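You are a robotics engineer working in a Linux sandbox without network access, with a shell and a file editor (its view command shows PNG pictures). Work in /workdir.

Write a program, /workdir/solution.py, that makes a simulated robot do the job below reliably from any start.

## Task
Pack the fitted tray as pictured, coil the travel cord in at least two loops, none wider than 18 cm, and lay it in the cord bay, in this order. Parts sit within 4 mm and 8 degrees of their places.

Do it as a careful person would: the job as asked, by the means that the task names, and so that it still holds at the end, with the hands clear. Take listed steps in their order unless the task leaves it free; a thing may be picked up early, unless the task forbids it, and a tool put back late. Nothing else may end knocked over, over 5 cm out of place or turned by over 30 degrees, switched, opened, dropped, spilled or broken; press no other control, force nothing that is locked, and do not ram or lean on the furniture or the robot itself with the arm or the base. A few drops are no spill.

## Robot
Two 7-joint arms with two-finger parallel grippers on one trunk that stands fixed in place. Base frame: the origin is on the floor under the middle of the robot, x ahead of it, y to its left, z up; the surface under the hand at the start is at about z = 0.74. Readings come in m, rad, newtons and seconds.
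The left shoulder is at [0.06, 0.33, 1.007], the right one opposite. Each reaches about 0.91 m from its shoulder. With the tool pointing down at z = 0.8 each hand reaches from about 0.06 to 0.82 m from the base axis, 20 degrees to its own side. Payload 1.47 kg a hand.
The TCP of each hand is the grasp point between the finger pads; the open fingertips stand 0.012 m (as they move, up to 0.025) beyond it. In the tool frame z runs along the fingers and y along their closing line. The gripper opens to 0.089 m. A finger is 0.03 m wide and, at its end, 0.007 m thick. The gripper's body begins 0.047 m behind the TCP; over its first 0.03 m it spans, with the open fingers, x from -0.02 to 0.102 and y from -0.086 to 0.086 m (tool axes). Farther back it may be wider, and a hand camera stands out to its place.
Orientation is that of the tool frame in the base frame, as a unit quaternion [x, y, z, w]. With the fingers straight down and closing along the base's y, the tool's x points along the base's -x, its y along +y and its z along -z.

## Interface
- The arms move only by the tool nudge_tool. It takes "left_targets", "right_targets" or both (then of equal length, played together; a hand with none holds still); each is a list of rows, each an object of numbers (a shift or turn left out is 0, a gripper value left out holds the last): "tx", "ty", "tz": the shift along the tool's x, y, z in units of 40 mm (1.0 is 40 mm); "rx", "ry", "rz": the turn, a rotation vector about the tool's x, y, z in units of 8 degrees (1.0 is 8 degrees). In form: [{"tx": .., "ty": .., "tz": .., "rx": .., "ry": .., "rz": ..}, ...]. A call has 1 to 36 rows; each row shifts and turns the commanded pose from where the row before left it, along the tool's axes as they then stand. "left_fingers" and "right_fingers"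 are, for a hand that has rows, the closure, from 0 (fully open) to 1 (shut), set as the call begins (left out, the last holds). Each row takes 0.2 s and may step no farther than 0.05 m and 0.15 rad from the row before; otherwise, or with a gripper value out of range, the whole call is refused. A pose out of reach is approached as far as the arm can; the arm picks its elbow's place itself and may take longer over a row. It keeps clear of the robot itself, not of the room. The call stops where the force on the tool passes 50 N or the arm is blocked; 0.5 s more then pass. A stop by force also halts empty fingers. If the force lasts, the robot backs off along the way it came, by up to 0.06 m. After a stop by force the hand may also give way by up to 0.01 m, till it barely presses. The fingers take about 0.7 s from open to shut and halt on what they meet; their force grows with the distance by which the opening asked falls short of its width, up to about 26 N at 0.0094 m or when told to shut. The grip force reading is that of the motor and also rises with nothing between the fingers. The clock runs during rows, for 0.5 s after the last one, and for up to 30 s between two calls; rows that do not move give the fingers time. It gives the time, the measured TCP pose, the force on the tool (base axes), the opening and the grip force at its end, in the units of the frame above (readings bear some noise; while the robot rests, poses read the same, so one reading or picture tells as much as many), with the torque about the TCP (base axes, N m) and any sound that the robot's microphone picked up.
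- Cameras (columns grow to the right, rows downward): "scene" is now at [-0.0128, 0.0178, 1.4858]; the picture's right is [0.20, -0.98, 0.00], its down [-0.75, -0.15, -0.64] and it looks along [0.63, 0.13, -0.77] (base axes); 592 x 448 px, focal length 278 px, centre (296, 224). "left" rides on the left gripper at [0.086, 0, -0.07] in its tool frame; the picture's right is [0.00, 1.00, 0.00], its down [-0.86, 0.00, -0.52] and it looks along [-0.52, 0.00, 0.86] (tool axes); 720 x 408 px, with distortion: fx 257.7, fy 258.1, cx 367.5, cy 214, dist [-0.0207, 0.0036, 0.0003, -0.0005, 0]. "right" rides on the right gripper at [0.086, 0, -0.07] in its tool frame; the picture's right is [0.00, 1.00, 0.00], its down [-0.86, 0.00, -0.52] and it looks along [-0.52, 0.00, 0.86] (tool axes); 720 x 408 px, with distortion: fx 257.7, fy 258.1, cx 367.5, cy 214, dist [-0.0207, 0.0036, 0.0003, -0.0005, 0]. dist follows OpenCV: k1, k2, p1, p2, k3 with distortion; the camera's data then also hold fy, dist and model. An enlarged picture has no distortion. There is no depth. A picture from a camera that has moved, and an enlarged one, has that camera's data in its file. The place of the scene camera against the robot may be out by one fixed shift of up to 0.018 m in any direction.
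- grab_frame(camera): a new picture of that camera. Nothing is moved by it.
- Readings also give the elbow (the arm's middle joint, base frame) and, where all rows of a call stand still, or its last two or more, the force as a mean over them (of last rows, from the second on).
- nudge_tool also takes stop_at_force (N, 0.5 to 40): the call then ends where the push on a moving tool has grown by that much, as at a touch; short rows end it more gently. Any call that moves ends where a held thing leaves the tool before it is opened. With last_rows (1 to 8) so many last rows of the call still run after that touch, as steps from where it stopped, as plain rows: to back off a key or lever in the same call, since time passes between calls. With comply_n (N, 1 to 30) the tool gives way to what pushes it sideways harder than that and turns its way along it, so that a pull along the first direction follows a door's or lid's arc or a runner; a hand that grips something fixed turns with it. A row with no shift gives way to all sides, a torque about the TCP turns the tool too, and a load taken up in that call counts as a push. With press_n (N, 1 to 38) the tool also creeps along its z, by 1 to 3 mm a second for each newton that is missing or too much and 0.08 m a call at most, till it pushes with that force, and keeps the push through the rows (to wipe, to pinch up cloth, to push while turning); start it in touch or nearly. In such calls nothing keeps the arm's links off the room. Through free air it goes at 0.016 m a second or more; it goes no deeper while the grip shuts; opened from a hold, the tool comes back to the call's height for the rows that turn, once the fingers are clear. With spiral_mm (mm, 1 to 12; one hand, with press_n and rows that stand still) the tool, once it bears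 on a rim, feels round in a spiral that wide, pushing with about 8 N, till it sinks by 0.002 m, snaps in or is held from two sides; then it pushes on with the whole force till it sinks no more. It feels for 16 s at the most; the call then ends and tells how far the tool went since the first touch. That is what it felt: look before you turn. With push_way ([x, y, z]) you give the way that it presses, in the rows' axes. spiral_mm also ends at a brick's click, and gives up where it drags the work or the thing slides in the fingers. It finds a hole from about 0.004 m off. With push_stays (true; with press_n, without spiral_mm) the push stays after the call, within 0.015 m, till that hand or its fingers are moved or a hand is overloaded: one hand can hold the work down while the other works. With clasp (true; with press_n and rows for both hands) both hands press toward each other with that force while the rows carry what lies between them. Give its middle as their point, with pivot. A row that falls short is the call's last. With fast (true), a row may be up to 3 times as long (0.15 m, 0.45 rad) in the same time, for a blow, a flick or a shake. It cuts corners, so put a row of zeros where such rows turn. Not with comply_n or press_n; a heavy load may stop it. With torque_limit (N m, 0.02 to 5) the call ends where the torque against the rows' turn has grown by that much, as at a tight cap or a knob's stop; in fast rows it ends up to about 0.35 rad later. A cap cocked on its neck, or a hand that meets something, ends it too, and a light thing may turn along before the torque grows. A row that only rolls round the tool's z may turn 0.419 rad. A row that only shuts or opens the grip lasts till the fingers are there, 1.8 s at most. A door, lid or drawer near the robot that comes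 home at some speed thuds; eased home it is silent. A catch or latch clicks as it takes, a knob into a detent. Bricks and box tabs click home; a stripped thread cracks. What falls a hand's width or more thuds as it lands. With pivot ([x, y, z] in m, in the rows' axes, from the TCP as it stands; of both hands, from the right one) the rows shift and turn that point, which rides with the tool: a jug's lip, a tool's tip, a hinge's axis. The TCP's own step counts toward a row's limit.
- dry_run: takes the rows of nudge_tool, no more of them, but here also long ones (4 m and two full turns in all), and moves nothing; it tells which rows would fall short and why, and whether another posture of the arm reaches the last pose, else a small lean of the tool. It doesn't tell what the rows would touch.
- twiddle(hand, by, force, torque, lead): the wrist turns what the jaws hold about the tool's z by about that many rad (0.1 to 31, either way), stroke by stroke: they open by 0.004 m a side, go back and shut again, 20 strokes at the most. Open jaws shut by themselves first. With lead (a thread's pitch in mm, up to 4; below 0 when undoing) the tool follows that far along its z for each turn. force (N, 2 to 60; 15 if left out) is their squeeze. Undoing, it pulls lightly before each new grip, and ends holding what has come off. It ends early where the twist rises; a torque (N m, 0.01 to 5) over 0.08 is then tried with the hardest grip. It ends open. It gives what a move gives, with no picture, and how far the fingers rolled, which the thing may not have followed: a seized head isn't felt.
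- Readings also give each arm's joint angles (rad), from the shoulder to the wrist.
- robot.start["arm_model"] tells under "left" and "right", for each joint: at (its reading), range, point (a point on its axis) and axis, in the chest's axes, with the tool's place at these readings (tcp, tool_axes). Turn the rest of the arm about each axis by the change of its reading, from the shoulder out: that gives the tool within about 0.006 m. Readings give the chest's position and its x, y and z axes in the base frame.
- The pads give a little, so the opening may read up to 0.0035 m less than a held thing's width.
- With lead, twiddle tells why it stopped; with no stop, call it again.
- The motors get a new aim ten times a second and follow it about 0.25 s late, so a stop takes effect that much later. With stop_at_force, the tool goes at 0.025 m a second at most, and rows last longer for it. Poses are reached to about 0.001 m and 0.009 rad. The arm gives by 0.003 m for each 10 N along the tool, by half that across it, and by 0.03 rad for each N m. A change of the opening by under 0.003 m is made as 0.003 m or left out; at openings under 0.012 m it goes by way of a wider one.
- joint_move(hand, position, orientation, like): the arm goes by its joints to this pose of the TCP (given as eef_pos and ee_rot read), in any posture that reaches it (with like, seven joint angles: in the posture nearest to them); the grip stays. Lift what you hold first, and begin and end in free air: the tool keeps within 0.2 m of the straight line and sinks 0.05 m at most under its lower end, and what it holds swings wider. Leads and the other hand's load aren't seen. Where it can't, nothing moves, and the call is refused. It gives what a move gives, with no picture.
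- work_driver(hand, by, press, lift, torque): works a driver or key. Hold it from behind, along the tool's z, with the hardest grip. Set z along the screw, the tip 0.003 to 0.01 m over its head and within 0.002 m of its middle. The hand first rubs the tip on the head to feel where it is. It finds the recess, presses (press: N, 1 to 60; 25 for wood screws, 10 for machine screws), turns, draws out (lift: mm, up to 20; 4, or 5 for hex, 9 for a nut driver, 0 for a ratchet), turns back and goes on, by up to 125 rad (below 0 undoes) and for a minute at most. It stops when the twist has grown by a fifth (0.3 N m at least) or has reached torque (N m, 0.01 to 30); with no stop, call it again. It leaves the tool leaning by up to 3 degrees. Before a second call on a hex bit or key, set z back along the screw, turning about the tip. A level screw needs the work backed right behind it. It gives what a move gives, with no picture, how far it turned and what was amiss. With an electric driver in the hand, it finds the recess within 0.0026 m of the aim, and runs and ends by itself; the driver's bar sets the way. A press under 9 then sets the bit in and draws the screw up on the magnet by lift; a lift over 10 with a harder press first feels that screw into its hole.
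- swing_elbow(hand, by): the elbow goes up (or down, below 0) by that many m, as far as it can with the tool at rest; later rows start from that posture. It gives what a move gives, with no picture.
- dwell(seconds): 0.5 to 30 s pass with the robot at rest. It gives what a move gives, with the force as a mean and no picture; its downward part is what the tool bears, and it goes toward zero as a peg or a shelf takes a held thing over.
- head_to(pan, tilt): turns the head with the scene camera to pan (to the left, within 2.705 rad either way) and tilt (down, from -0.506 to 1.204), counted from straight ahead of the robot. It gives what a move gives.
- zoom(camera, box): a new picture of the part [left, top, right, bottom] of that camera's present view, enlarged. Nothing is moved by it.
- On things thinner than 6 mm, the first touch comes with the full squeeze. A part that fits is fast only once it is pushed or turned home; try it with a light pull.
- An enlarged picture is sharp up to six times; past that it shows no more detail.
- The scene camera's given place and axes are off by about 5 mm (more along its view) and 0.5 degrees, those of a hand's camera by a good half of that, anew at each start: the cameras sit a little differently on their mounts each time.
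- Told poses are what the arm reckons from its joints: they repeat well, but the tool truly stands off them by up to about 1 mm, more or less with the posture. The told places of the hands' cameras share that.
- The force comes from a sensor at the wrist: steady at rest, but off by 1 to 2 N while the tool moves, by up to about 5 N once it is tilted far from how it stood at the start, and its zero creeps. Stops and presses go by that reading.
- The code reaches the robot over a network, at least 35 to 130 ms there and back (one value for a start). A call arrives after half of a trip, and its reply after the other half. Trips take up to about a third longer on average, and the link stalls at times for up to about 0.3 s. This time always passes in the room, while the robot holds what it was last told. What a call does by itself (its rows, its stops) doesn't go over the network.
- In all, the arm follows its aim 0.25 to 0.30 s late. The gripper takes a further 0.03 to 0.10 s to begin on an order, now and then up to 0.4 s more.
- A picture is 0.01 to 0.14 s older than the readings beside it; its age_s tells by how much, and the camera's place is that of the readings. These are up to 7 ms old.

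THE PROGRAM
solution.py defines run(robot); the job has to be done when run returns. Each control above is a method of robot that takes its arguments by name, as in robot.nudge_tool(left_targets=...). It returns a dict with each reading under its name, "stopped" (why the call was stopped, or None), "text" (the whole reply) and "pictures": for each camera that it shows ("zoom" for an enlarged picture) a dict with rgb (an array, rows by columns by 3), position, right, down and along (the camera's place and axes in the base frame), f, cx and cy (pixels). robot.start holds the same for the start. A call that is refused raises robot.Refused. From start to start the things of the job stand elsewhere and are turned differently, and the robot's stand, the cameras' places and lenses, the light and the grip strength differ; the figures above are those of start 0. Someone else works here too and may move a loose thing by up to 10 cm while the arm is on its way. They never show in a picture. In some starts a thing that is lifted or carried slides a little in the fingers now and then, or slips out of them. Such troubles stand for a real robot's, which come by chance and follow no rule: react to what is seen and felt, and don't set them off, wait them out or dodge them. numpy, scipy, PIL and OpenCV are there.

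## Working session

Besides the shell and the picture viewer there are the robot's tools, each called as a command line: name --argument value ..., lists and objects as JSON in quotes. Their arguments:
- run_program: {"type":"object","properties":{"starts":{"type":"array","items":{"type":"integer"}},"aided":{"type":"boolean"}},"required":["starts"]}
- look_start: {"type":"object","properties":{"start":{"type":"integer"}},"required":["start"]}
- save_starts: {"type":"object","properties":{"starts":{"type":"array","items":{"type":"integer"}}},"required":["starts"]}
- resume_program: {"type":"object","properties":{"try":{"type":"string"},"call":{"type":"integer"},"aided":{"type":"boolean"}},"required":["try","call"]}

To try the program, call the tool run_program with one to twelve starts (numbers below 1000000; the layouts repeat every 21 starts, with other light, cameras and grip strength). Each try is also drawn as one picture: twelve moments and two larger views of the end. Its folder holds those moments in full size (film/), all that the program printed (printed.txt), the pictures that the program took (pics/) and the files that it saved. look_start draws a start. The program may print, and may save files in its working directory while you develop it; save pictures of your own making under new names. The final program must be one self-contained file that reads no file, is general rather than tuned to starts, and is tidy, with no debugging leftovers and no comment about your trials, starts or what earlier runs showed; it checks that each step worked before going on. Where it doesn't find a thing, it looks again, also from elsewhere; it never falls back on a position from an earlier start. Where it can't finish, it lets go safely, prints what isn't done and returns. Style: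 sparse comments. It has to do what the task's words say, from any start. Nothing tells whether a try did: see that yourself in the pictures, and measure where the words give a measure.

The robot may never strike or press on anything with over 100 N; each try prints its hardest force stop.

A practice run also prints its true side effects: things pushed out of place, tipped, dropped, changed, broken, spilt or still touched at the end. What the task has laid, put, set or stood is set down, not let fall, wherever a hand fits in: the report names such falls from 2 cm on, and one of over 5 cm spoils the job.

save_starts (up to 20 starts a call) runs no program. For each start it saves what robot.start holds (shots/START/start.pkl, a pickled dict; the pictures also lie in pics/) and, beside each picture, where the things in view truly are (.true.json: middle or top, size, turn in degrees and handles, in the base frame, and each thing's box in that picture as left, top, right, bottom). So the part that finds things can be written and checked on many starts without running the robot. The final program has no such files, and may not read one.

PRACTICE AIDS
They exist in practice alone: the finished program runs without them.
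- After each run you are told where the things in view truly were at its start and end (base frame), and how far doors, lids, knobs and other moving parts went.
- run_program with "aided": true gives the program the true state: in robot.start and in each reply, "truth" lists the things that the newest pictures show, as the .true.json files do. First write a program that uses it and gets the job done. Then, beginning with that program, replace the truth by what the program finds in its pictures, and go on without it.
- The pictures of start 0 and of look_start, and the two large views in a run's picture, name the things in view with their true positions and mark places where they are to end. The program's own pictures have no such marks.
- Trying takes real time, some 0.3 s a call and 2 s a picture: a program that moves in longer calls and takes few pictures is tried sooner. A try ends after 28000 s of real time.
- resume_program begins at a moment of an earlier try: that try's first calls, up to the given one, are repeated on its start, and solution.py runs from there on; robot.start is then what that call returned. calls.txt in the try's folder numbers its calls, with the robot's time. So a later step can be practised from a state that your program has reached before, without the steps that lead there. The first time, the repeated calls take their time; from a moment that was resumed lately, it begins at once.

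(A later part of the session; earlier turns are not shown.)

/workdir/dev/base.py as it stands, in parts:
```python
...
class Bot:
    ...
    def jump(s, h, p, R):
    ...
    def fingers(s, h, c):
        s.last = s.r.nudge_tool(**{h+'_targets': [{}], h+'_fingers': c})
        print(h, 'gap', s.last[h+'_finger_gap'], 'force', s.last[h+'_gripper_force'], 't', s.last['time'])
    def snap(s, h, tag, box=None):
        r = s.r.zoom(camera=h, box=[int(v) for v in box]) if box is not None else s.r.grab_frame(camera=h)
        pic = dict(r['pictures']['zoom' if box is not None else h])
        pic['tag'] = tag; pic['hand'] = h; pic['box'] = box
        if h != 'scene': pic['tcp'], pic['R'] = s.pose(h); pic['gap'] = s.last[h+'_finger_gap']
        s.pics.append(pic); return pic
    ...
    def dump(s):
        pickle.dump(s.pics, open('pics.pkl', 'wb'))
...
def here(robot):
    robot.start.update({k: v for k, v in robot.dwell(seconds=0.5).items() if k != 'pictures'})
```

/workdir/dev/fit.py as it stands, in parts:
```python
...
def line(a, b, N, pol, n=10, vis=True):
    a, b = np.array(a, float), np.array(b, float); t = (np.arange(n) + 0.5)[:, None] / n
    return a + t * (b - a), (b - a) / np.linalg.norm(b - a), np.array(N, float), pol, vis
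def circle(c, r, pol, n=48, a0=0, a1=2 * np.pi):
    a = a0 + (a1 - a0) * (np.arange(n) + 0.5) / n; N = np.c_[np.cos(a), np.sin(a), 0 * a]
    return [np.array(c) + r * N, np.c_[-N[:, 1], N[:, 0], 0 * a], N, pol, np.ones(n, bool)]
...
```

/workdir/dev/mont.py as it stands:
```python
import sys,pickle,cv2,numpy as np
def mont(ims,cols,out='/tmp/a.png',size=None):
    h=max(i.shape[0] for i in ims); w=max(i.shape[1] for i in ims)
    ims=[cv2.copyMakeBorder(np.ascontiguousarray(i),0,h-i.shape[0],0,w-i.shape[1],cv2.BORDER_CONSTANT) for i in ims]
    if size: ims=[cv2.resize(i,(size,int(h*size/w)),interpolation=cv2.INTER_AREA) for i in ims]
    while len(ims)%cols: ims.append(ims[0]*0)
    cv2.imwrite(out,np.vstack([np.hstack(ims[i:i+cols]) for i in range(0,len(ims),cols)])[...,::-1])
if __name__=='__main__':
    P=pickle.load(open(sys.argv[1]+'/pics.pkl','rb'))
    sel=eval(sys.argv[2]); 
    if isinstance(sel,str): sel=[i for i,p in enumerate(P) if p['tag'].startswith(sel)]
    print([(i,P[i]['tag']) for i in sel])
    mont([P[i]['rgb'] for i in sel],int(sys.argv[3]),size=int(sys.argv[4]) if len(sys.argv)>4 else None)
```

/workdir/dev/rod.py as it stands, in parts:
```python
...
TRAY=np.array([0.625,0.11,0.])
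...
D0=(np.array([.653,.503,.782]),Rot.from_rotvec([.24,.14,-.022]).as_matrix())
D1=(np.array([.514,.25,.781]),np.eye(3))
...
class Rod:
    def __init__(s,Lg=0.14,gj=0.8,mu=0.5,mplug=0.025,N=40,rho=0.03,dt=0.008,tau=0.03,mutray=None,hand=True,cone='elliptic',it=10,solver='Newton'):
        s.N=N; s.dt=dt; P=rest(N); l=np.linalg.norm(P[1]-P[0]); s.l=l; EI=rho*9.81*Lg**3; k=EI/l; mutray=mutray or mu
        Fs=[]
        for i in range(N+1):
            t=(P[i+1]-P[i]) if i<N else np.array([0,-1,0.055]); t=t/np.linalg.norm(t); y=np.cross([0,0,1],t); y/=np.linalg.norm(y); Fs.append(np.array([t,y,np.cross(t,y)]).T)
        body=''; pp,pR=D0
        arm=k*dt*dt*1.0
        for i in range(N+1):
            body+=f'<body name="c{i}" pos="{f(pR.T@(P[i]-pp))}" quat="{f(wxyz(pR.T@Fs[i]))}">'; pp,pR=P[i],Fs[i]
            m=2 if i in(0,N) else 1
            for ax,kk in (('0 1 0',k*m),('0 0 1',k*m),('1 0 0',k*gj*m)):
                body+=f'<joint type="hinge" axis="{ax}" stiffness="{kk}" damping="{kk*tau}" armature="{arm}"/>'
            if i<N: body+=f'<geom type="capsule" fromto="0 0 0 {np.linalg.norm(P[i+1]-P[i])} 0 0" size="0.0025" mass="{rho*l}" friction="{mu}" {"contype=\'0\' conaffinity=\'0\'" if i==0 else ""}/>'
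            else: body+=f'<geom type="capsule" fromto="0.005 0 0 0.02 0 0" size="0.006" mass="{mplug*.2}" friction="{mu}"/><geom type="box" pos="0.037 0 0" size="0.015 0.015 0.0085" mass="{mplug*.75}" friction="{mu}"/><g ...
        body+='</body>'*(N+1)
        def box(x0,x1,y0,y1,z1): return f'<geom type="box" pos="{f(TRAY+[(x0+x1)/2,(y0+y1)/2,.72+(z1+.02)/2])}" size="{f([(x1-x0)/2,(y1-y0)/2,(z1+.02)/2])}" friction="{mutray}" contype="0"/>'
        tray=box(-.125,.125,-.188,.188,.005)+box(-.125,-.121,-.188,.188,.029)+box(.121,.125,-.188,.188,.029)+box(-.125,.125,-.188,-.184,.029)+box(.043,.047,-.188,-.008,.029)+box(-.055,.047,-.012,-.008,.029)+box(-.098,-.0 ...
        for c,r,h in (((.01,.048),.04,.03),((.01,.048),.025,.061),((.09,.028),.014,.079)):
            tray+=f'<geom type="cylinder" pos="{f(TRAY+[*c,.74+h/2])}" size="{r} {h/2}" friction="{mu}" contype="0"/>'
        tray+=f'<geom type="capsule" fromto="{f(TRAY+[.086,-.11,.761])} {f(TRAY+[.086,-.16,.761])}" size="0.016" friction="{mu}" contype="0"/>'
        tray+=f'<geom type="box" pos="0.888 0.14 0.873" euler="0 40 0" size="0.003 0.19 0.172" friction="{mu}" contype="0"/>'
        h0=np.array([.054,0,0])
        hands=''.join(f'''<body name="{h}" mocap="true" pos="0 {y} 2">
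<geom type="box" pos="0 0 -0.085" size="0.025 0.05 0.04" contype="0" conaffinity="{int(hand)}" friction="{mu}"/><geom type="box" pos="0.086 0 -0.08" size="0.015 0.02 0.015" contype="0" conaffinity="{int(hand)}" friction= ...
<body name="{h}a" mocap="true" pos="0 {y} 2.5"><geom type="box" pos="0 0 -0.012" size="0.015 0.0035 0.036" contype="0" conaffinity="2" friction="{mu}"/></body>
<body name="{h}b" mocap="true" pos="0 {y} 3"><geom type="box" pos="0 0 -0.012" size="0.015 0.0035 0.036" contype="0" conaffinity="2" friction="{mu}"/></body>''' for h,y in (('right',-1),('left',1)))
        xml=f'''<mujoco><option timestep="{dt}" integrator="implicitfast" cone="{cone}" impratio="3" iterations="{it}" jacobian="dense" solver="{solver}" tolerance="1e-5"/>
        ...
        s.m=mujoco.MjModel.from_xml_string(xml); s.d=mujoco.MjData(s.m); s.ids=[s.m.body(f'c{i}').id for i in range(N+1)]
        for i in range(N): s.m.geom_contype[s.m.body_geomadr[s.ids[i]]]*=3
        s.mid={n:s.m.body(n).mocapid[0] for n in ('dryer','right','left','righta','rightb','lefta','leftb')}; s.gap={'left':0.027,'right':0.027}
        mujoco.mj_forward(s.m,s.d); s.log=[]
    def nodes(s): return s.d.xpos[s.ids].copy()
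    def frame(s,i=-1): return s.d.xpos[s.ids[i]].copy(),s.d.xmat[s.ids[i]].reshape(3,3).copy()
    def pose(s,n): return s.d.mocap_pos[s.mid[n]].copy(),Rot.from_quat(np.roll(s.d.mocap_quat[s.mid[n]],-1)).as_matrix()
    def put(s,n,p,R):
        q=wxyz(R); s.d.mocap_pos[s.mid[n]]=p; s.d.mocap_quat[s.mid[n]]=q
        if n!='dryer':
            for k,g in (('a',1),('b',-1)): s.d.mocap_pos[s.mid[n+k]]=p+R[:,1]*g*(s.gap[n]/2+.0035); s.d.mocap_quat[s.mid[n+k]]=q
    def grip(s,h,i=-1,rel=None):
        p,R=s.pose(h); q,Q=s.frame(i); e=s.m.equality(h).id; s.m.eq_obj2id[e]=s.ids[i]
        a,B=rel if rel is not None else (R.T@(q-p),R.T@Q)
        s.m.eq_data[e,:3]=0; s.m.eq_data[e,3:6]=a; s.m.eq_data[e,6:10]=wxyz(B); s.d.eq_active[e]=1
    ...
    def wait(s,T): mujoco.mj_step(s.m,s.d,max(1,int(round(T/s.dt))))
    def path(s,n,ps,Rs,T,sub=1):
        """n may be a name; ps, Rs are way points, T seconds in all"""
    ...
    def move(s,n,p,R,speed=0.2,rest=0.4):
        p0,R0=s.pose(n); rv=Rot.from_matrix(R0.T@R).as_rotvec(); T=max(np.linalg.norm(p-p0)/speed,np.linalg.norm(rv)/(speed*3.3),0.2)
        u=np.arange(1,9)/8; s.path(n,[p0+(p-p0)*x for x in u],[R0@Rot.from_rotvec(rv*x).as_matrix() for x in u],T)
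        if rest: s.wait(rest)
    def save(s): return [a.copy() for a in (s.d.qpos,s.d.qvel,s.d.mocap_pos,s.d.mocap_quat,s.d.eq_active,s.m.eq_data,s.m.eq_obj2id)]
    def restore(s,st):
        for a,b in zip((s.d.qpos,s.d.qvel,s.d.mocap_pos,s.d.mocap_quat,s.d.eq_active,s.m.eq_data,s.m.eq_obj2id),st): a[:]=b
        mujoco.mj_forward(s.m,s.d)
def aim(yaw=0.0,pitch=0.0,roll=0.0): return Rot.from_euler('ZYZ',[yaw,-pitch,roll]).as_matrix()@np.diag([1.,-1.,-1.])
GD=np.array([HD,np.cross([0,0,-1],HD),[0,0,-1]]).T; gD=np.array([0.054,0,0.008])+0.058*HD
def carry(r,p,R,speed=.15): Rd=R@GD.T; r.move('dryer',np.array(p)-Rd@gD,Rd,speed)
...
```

```bash
cd /workdir && sed -i "s/it=10,solver='Newton'/it=40,solver='PGS'/; s/dt=0.008,tau/dt=0.006,tau/" dev/rod.py && cat >> dev/rod.py <<'E'
import cv2
def draw(r,txt='',S=420):
    """top view (x up, y left) above a side view"""
    X=r.nodes(); q,Q=r.frame(); im=np.full((int(.62*S)+int(.3*S),int(.9*S),3),255,np.uint8)
    top=lambda p:(int((.38-p[1])*S),int((.84-p[0])*S)); side=lambda p:(int((.38-p[1])*S),int((.61+.3-(p[2]-.74)*.6)*S))
    for a,b in (((-.123,-.186),(.123,.186)),((-.123,-.186),(.045,-.01))): cv2.rectangle(im,top(TRAY+[*a,0]),top(TRAY+[*b,0]),(200,170,120),1)
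    for c,rr in (((.01,.048),.04),((.09,.028),.014)): cv2.circle(im,top(TRAY+[*c,0]),int(rr*S),(150,150,150),1)
    cv2.line(im,top(D1[0]+[.054,0,0]),top(D1[0]+ROOT),(170,170,170),8)
    cv2.rectangle(im,side([0,.298,.74]),side([0,-.078,.769]),(200,170,120),1); cv2.line(im,side([0,.4,.74]),side([0,-.6,.74]),(180,180,180),1)
    X=np.r_[X,[q+.068*Q[:,0]]]
    for f in (top,side):
        for i in np.argsort(X[1:,2]+X[:-1,2]):
            z=(X[i,2]+X[i+1,2])/2; c=(0,0,0) if z<.758 else (0,150,0) if z<.769 else (255,140,0) if z<.79 else (255,0,0) if z<.85 else (0,0,255)
            cv2.line(im,f(X[i]),f(X[i+1]),c,5 if i==len(X)-2 else 2,cv2.LINE_AA)
        for h,c in (('right',(200,0,200)),('left',(0,170,200))):
            p,R=r.pose(h)
            if p[2]<1.9: cv2.circle(im,f(p),4,c,1); cv2.line(im,f(p),f(p-.06*R[:,2]),c,1)
    cv2.putText(im,txt,(3,12),0,.42,(0,0,0),1,cv2.LINE_AA); cv2.rectangle(im,(0,0),im.shape[1::-1],(0,0,0),1); return im
def sheet(ims,cols=5,out='/tmp/a.png'):
    ims=list(ims)
    while len(ims)%cols: ims.append(ims[0]*0+255)
    cv2.imwrite(out,np.vstack([np.hstack(ims[i:i+cols]) for i in range(0,len(ims),cols)])[...,::-1])
def stats(r):
    X=r.nodes(); q,Q=r.frame(); X=np.r_[X,[q+.06*Q[:,0]]]; T=np.diff(X,axis=0); a=np.unwrap(np.arctan2(T[:,1],T[:,0])); c=X-TRAY-[-.039,-.098,0]; w=np.unwrap(np.arctan2(c[:,1],c[:,0]))
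    out=np.maximum(np.abs(c[3:,0])-.082,np.abs(c[3:,1])-.086)
    return dict(turn=round((a[-2]-a[0])/2/np.pi,2),wind=round((w[-2]-w[0])/2/np.pi,2),out=round(out.max()*1000),nout=int((out>0).sum()),zmax=round((X[5:,2].max()-.74)*1000))
def seated(r):
    r.wait(.2); carry(r,D0[0]+D0[1]@gD+[0,-.01,.1],D0[1]@GD,.15); carry(r,[.5,.38,.88],GD); carry(r,D1[0]+gD+[0,0,.07],GD); carry(r,D1[0]+gD,GD,.1); r.wait(.5)
def takeplug(r,h='right'):
    q,Q=r.frame(); a=np.arctan2(Q[1,0],Q[0,0]); R=aim(a); p=q+.0285*Q[:,0]+[0,0,.012]; r.gap[h]=.027; r.put(h,p,R); r.grip(h); return p,a
def yawpath(r,h,keys,speed=.2,ims=None):
    """keys: rows x,y,z,heading(deg)[,lean toward +x, lean toward +y]; first row is the present"""
    K=np.array([list(k)+[0]*(6-len(k)) for k in keys],float)
    for a,b in zip(K,K[1:]):
        T=max(np.linalg.norm(b[:3]-a[:3])/speed,abs(b[3]-a[3])/(speed*400),.3); u=np.arange(1,13)[:,None]/12; P=a+(b-a)*u
        r.path(h,P[:,:3],[Rot.from_rotvec(np.radians([p[5],-p[4],0])).as_matrix()@aim(np.radians(p[3])) for p in P],T); r.wait(.15)
        if ims is not None: ims.append(draw(r,f'{h[0]} {np.round(b[:4],2)}'))
E
cat > /tmp/t.py <<'E'
import sys,time; sys.path.insert(0,'/workdir/dev')
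from rod import *
t=time.time(); r=Rod(); seated(r); ims=[draw(r)]; p,a=takeplug(r); a=np.degrees(a); print(p,a); st=r.save()
yawpath(r,'right',[[*p,a],[.45,-.3,.9,-90],[.5,-.25,1.05,0],[.55,-.15,1.05,90],[.55,-.1,1.05,180],[.52,-.15,1.05,270],[.52,-.3,1.0,270],[.52,-.45,.9,270],[.52,-.5,.8,270],[.52,-.55,.77,270]],ims=ims)
r.restore(st)
yawpath(r,'right',[[*p,a],[.45,-.3,.9,-90],[.6,-.15,.9,0],[.62,-.05,.9,90],[.6,0,.9,180],[.52,-.05,.9,270],[.52,-.15,.9,270],[.52,-.3,.9,270],[.52,-.45,.85,270],[.52,-.5,.8,270],[.52,-.55,.77,270]],ims=ims)
sheet(ims); print(time.time()-t)
E
OMP_NUM_THREADS=1 python3 /tmp/t.py
```

```text
[ 0.36841111 -0.5231711   0.76060928] -88.08814290770296
2.318136215209961
```

View /tmp/a.png

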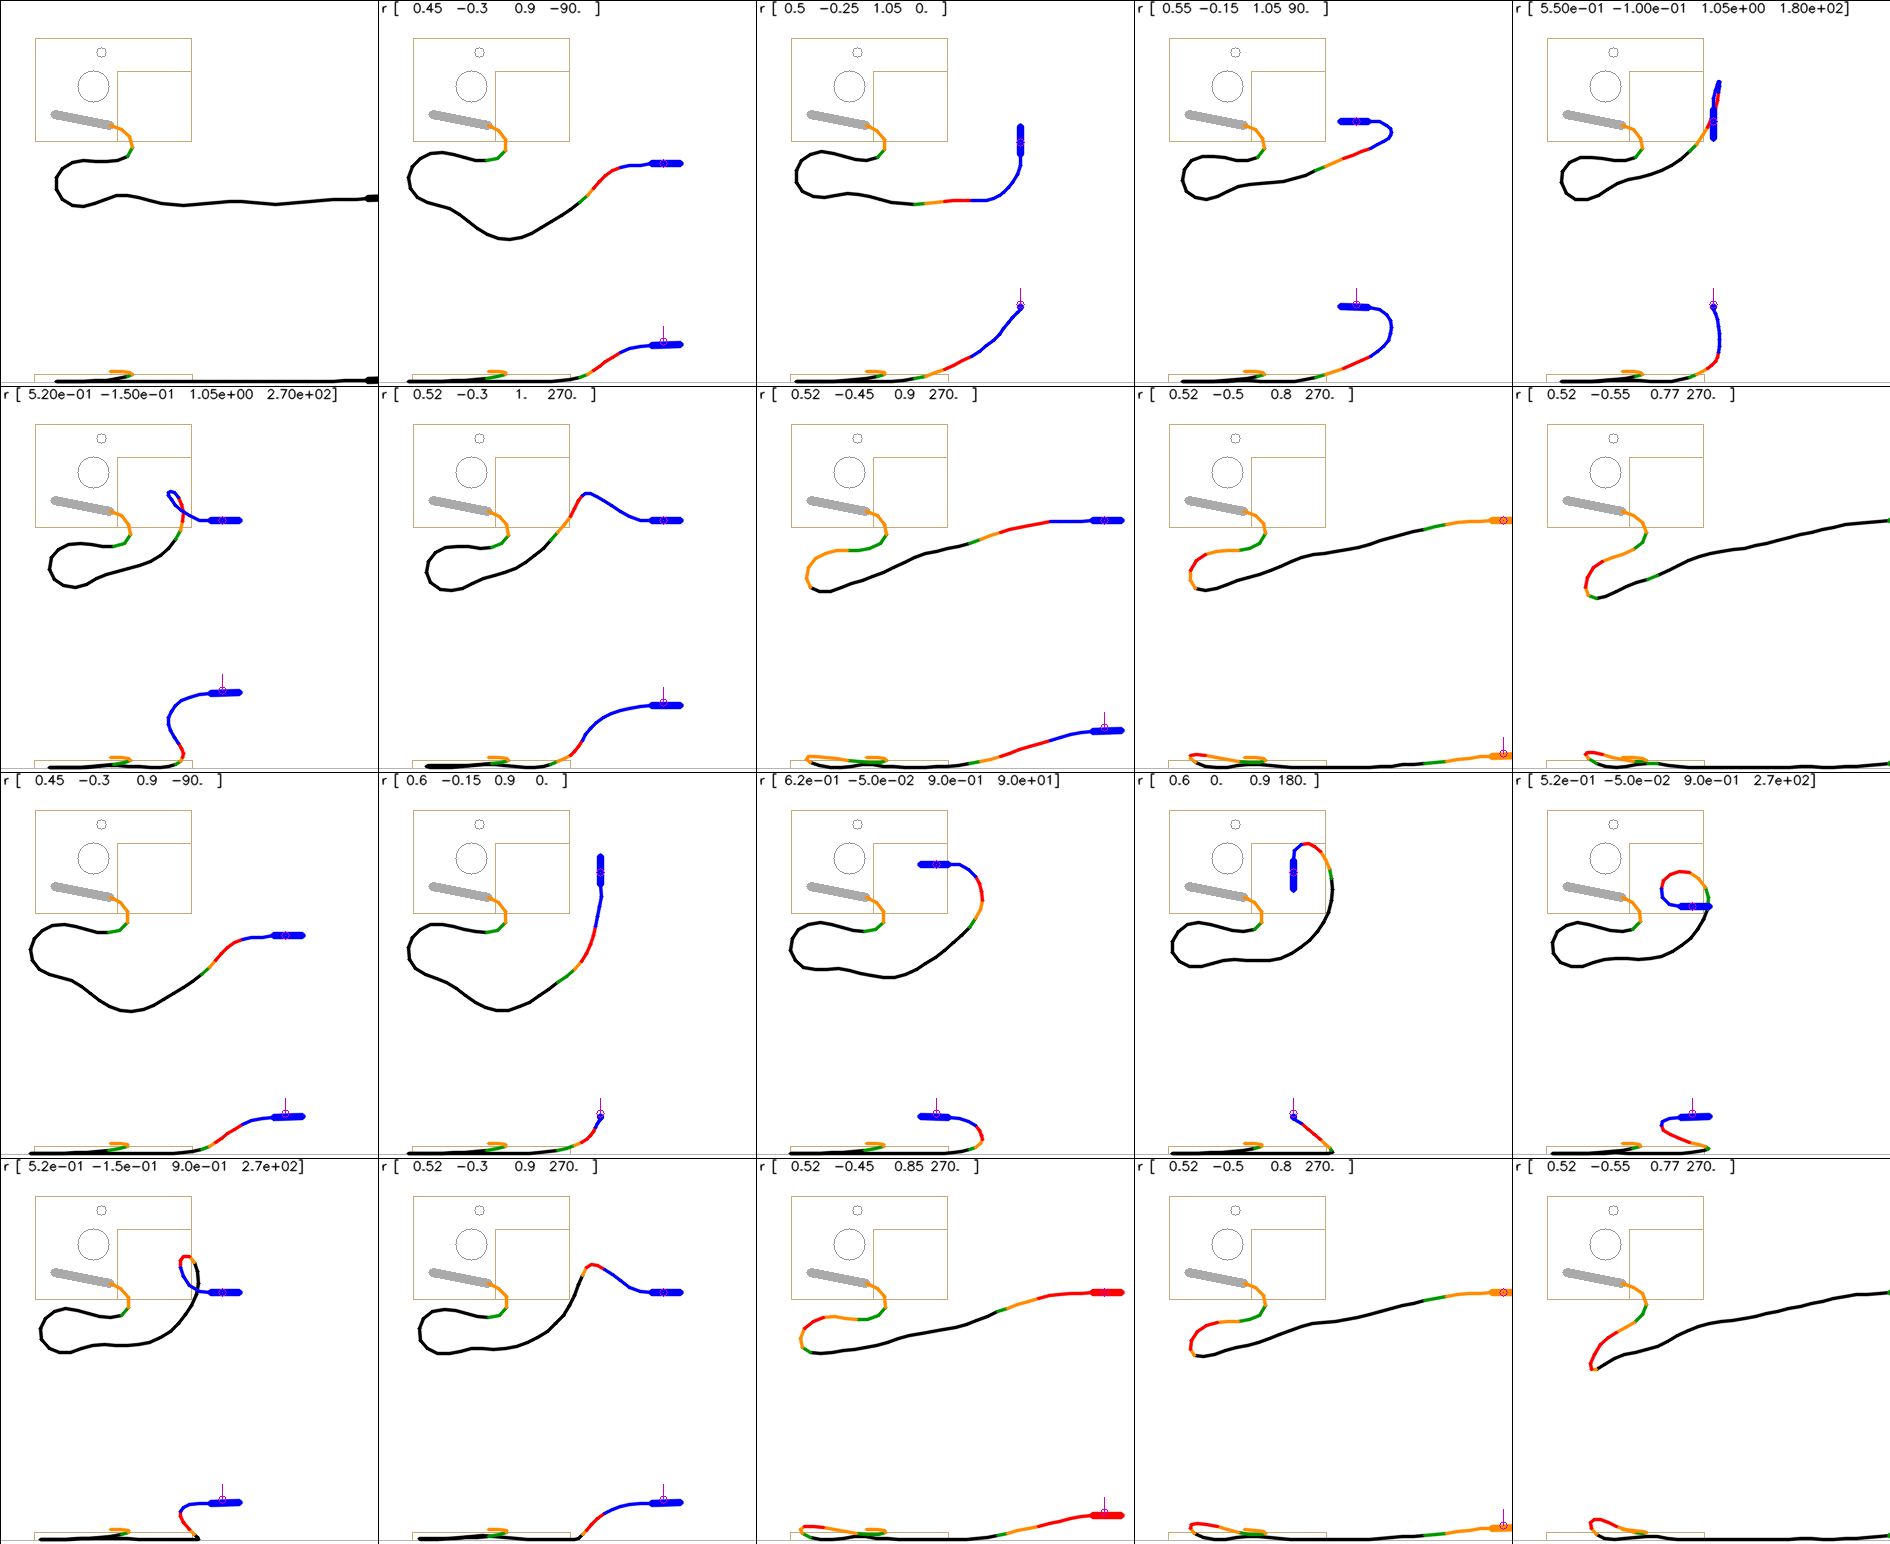

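```bash
cd /workdir && sed -i "s/ims.append(draw(r,f'{h\[0\]} {np.round(b\[:4\],2)}'))/ims.append(draw(r,f'{h[0]} {b[0]:.2f} {b[1]:.2f} {b[2]:.3f} {b[3]:.0f}'))/; s/def draw(r,txt='',S=420)/def draw(r,txt='',S=380)/; s/int(.62\*S)+int(.3\*S),int(.9\*S)/int(.62*S)+int(.14*S),int(.72*S)/; s/(.61+.3-(p\[2\]-.74)\*.6)/(.61+.14-(p[2]-.74))/; s/def sheet(ims,cols=5/def sheet(ims,cols=6/" dev/rod.py
cat > /tmp/t.py <<'E'
import sys,time; sys.path.insert(0,'/workdir/dev')
from rod import *
t=time.time(); r=Rod(); seated(r); ims=[]; p,a=takeplug(r); a=np.degrees(a); print(p,a)
C=TRAY+[-.039,-.098,0]
yawpath(r,'right',[[*p,a],[.55,-.4,.82,-45],[.65,-.15,.82,0],[.64,-.03,.82,70]]); st=r.save()
for rad,z in ((.0,.767),(.045,.767)):
    r.restore(st); K=[[.64,-.03,.82,70]]
    for h in range(90,901,30): K.append([C[0]+rad*np.sin(np.radians(h)),C[1]-rad*np.cos(np.radians(h)),z,h])
    I=[]; yawpath(r,'right',K,ims=I); ims+=I[3::3]; print(stats(r))
sheet(ims); print(time.time()-t)
E
OMP_NUM_THREADS=1 python3 /tmp/t.py
```

```text
[ 0.36841111 -0.5231711   0.76060928] -88.08814290770296
{'turn': np.float64(0.75), 'wind': np.float64(0.69), 'out': 202, 'nout': 20, 'zmax': 70}
{'turn': np.float64(0.61), 'wind': np.float64(0.84), 'out': 217, 'nout': 33, 'zmax': 18}
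4.178224086761475
```

View /tmp/a.png

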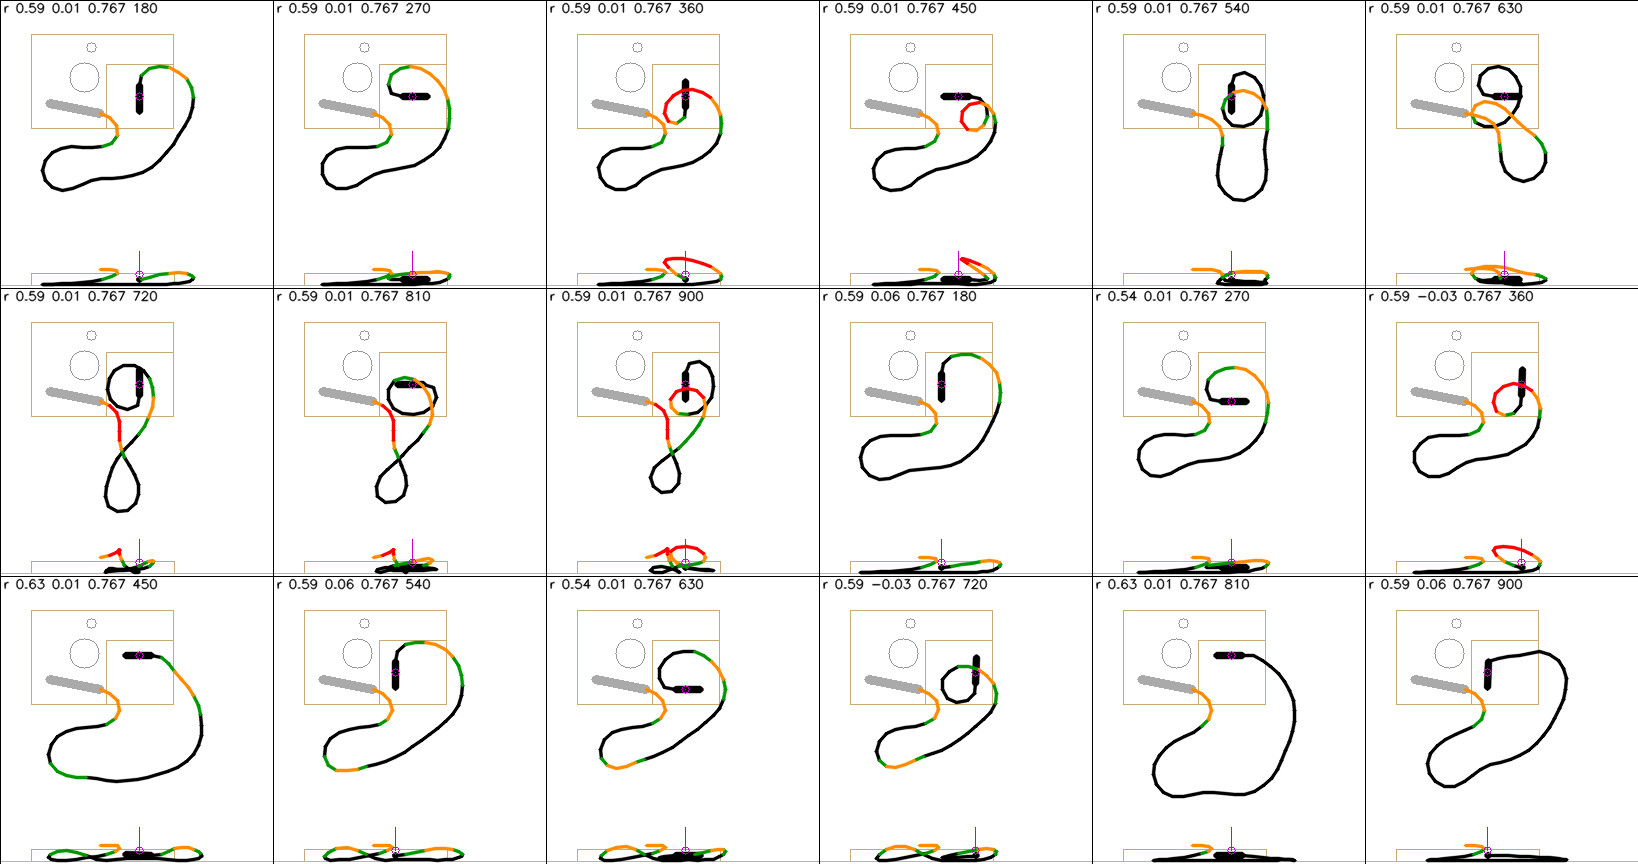

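```bash
cd /workdir && python3 - <<'E'
s=open('dev/rod.py').read()
s=s.replace('''if i==0 else ""}/>''','''if i==0 else "contype='3'"}/>''')
s=s.replace("        for i in range(N): s.m.geom_contype[s.m.body_geomadr[s.ids[i]]]*=3\n","")
s=s.replace('''<geom type="box" pos="0 0 -0.012" size="0.015 0.0035 0.036" contype="0" conaffinity="2" friction="{mu}"/></body>
<body name="{h}b"''','''<geom type="box" pos="0 0 -0.0115" size="0.014 0.0035 0.036" contype="0" conaffinity="2" friction="{muf}"/><geom type="box" pos="0 0.007 -0.024" size="0.012 0.006 0.024" contype="0" conaffinity="2" friction="{muf}"/></body>
<body name="{h}b"''')
s=s.replace('''<geom type="box" pos="0 0 -0.012" size="0.015 0.0035 0.036" contype="0" conaffinity="2" friction="{mu}"/></body>\'\'\'''','''<geom type="box" pos="0 0 -0.0115" size="0.014 0.0035 0.036" contype="0" conaffinity="2" friction="{muf}"/><geom type="box" pos="0 -0.007 -0.024" size="0.012 0.006 0.024" contype="0" conaffinity="2" friction="{muf}"/></body>\'\'\'''')
s=s.replace("hand=True,","hand=True,muf=1.0,").replace("[0,0,.012]; r.gap","[0,0,.018]; r.gap")
s=s.replace("turn=round((a[-2]-a[0])/2/np.pi,2),wind=round((w[-2]-w[0])/2/np.pi,2)","turn=round(float(a[-2]-a[0])/2/np.pi,2),wind=round(float(w[-2]-w[0])/2/np.pi,2)")
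open('dev/rod.py','w').write(s)
E
sed -i 's/\.767/.773/g' /tmp/t.py; OMP_NUM_THREADS=1 python3 /tmp/t.py
cat > dev/exp.py <<'E'
def run(robot):
    here(robot); b = Bot(robot); log = []
    def shot(tag):
        b.snap('scene', tag, [130, 130, 430, 357]); b.snap('left', tag)
    def go(x, y, z, h, tag=None):
        b.move('right', [x, y, z], aim(np.radians(h)), step=0.03); log.append((x, y, z, h, tag))
        if tag: robot.dwell(seconds=0.5); shot(tag)
    robot.head_to(pan=0.0, tilt=0.87)
    b.jump('left', [0.27, 0.36, 1.05], aim(-1.0, 1.2))
    c = np.array([0.527, -0.256, 0.748]); a = np.radians(-26)
    d = np.array([np.cos(a), np.sin(a), 0]); p = c - 0.006 * d + [0, 0, 0.018]
    b.jump('right', p + [0, 0, 0.1], aim(a)); b.fingers('right', 0.45)
    go(*p, -26); b.fingers('right', 1); go(p[0], p[1], .87, -26)
    go(.40, -.55, .85, -90, 'a'); go(.42, -.3, .80, -90, 'b'); go(.45, -.25, 1.25, -90, 'c'); go(.45, -.25, 1.25, 0); go(.45, -.25, 1.25, 90, 'd')
    go(.45, -.45, 1.2, 150, 'e'); go(.55, -.1, 1.0, 180, 'f'); go(.586, 0.012, .88, 200, 'g'); go(.586, 0.012, .773, 200, 'h')
    b.fingers('right', 0.4); go(.586, 0.012, .9, 200, 'i')
    T = {t['name']: t for t in robot.grab_frame(camera='right')['truth']}; print(T.get('travel dryer plug'))
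    print(log); b.dump()
E
cat dev/base.py dev/exp.py > solution.py
```

```text
[ 0.36841111 -0.5231711   0.76660928] -88.08814290770296
{'turn': 2.72, 'wind': 2.69, 'out': 49, 'nout': 10, 'zmax': 76}
{'turn': 2.73, 'wind': 1.85, 'out': 46, 'nout': 10, 'zmax': 75}
3.955803632736206
```

View /tmp/a.png

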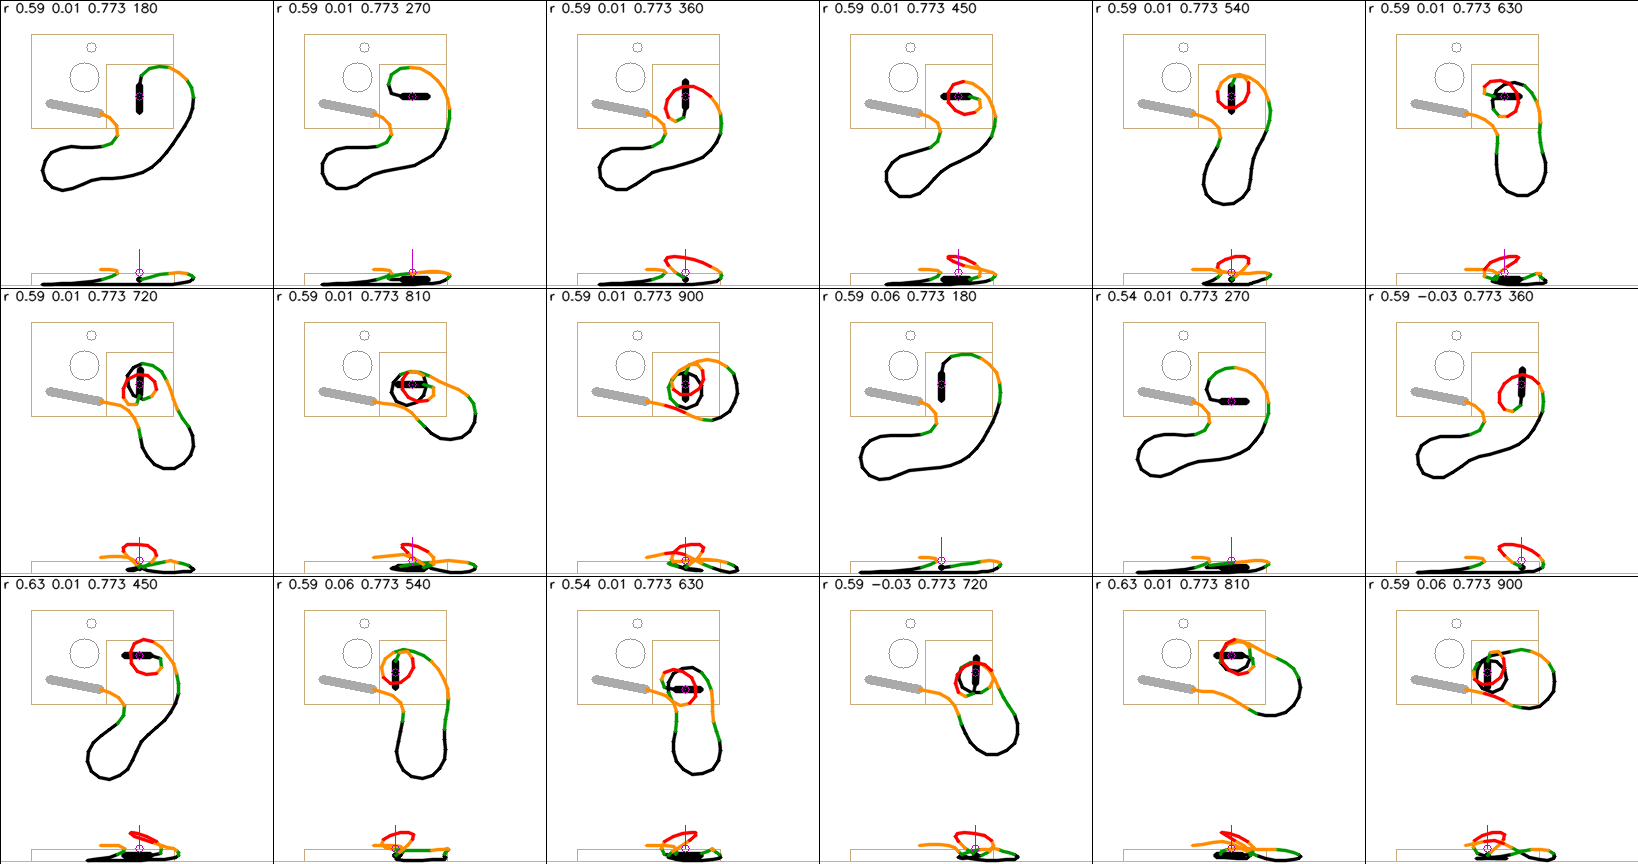

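resume_program --try "runs/007_start0" --call 34 --aided true

```text
start 0: the program ran to its end; ended at 93 s after 47 calls; force stops 0; side effects: none; picture: runs/009_start0/film.png
truly, at the start (base frame, m): blue travel dryer middle [0.731, 0.453, 0.761], turned -92.0 degrees; diffuser bowl middle [0.6, -0.26, 0.768], turned -70.0 degrees; styling nozzle middle [0.854, -0.149, 0.767], turned 129.0 degrees; plug adapter middle [0.645, -0.136, 0.76], turned -63.0 degrees; heat spray middle [0.748, -0.352, 0.775], turned 129.0 degrees; round brush middle [0.758, -0.195, 0.755], turned -85.0 degrees; heat spray cap middle [0.511, -0.308, 0.752], turned -66.0 degrees; travel cord middle [0.511, 0.258, 0.743]; cord bay top [0.586, 0.012, 0.745], turned -90.0 degrees; travel dryer plug middle [0.465, -0.223, 0.748], turned -180.0 degrees; lint filter middle [0.5, -0.44, 0.749], turned -90.0 degrees; motor carrier middle [0.6, -0.43, 0.752], turned -90.0 degrees; fitted tray middle [0.625, 0.11, 0.762], turned -90.0 degrees; filter cap middle [0.5, -0.53, 0.752], turned -90.0 degrees; mica sleeve middle [0.7, -0.44, 0.771], turned -90.0 degrees
truly, at the end (base frame, m): blue travel dryer middle [0.595, 0.199, 0.781], turned -90.0 degrees; diffuser bowl middle [0.601, -0.258, 0.768], turned -71.0 degrees; styling nozzle middle [0.854, -0.149, 0.767], turned 129.0 degrees; plug adapter middle [0.645, -0.136, 0.76], turned -63.0 degrees; heat spray middle [0.748, -0.352, 0.775], turned 129.0 degrees; round brush middle [0.758, -0.195, 0.755], turned -85.0 degrees; heat spray cap middle [0.511, -0.308, 0.752], turned -66.0 degrees; travel cord middle [0.49, -0.062, 0.755]; cord bay top [0.586, 0.012, 0.745], turned -90.0 degrees; travel dryer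 plug middle [0.626, 0.067, 0.758], turned 53.0 degrees; fitted tray middle [0.625, 0.11, 0.762], turned -90.0 degrees; packing leaflet middle [0.888, 0.14, 0.873], turned -90.0 degrees
left to [0.27 0.36 1.05] err mm [ -4.6   9.4 -71.2] deg 45.94 stopped (left hand): the arm was blocked; the commanded pose is now the measured one t 45.9 [-0.81 -0.71 -0.04  2.69  0.53  1.62 -1.51]
right to [ 0.522 -0.253  0.866] err mm [ 0.3  0.6 -0.5] deg 0.17 None t 48.1 [ 0.13  0.13  0.04  2.2  -0.01  0.82  0.63]
right gap 0.0486 force 0.0 t 49.4
right to [ 0.522 -0.253  0.766] err mm [-0.3 -0.2  0. ] deg 0.12 None t 50.8 [ 0.13  0.34  0.04  2.25 -0.02  0.55  0.64]
right gap 0.0269 force 25.2 t 52.0
right to [ 0.522 -0.253  0.87 ] err mm [-0.1  0.3  0.2] deg 0.35 None t 53.5 [ 0.13  0.12  0.04  2.19 -0.01  0.83  0.63]
right to [ 0.4  -0.55  0.85] err mm [0.6 0.2 1.4] deg 0.18 None t 57.2 [-0.25 -0.04 -0.32  2.44 -0.02  0.73  1.02]
right to [ 0.42 -0.3   0.8 ] err mm [0.6 1.  0.4] deg 0.11 None t 60.9 [ 0.04 -0.03  0.04  2.63  0.    0.54  1.66]
right to [ 0.45 -0.25  1.25] err mm [-0.2  0.  -0.1] deg 0.16 None t 65.9 [ 0.12 -0.08  0.08  1.29  0.    1.93  1.77]
right to [ 0.45 -0.25  1.25] err mm [-0.8  0.2 -0.7] deg 0.49 None t 70.4 [ 0.17 -0.09  0.03  1.3   0.    1.92  0.2 ]
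right to [ 0.45 -0.25  1.25] err mm [-0.1 -0.3  0.8] deg 0.26 None t 73.6 [ 0.22 -0.08 -0.02  1.28  0.    1.93 -1.37]
right to [ 0.45 -0.45  1.2 ] err mm [-0.1  0.2  1. ] deg 0.35 None t 77.3 [ 0.1  -0.15 -0.35  1.51 -0.06  1.78 -2.87]
right to [ 0.55 -0.1   1.  ] err mm [ 0.5  0.3 -0.1] deg 0.47 None t 82.0 [ 0.42  0.22  0.03  1.67 -0.01  1.24 -2.7 ]
right to [0.586 0.012 0.88 ] err mm [-0.6  0.2  0.1] deg 0.3 None t 85.2 [ 0.52  0.61  0.07  1.44 -0.04  1.09 -2.88]
right to [0.586 0.012 0.773] err mm [0.3 0.8 0.9] deg 0.3 None t 87.8 [ 0.51  0.77  0.09  1.51 -0.07  0.87 -2.88]
right gap 0.0528 force 0.0 t 90.3
right to [0.586 0.012 0.9  ] err mm [-0.2  0.1 -0.8] deg 0.46 None t 91.9 [ 0.52  0.6   0.08  1.4  -0.06  1.14 -2.88]
{'name': 'travel dryer plug', 'centre': [0.626, 0.067, 0.758], 'size': [0.034, 0.018, 0.069], 'yaw': 53.0, 'tilt': 74, 'foot_top_z': [0.738, 0.779]}
[(np.float64(0.521607235722205), np.float64(-0.25336977311926556), np.float64(0.766), -26, None), (np.float64(0.521607235722205), np.float64(-0.25336977311926556), 0.87, -26, None), (0.4, -0.55, 0.85, -90, 'a'), (0.42, -0.3, 0.8, -90, 'b'), (0.45, -0.25, 1.25, -90, 'c'), (0.45, -0.25, 1.25, 0, None), (0.45, -0.25, 1.25, 90, 'd'), (0.45, -0.45, 1.2, 150, 'e'), (0.55, -0.1, 1.0, 180, 'f'), (0.586, 0.012, 0.88, 200, 'g'), (0.586, 0.012, 0.773, 200, 'h'), (0.586, 0.012, 0.9, 200, 'i')]
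```

```bash
cd /workdir && python3 dev/mont.py runs/009_start0 "[0,2,4,6,8,10,12,14,16,5,13,15]" 4 460
```

```text
[(0, 'a'), (2, 'b'), (4, 'c'), (6, 'd'), (8, 'e'), (10, 'f'), (12, 'g'), (14, 'h'), (16, 'i'), (5, 'c'), (13, 'g'), (15, 'h')]
```

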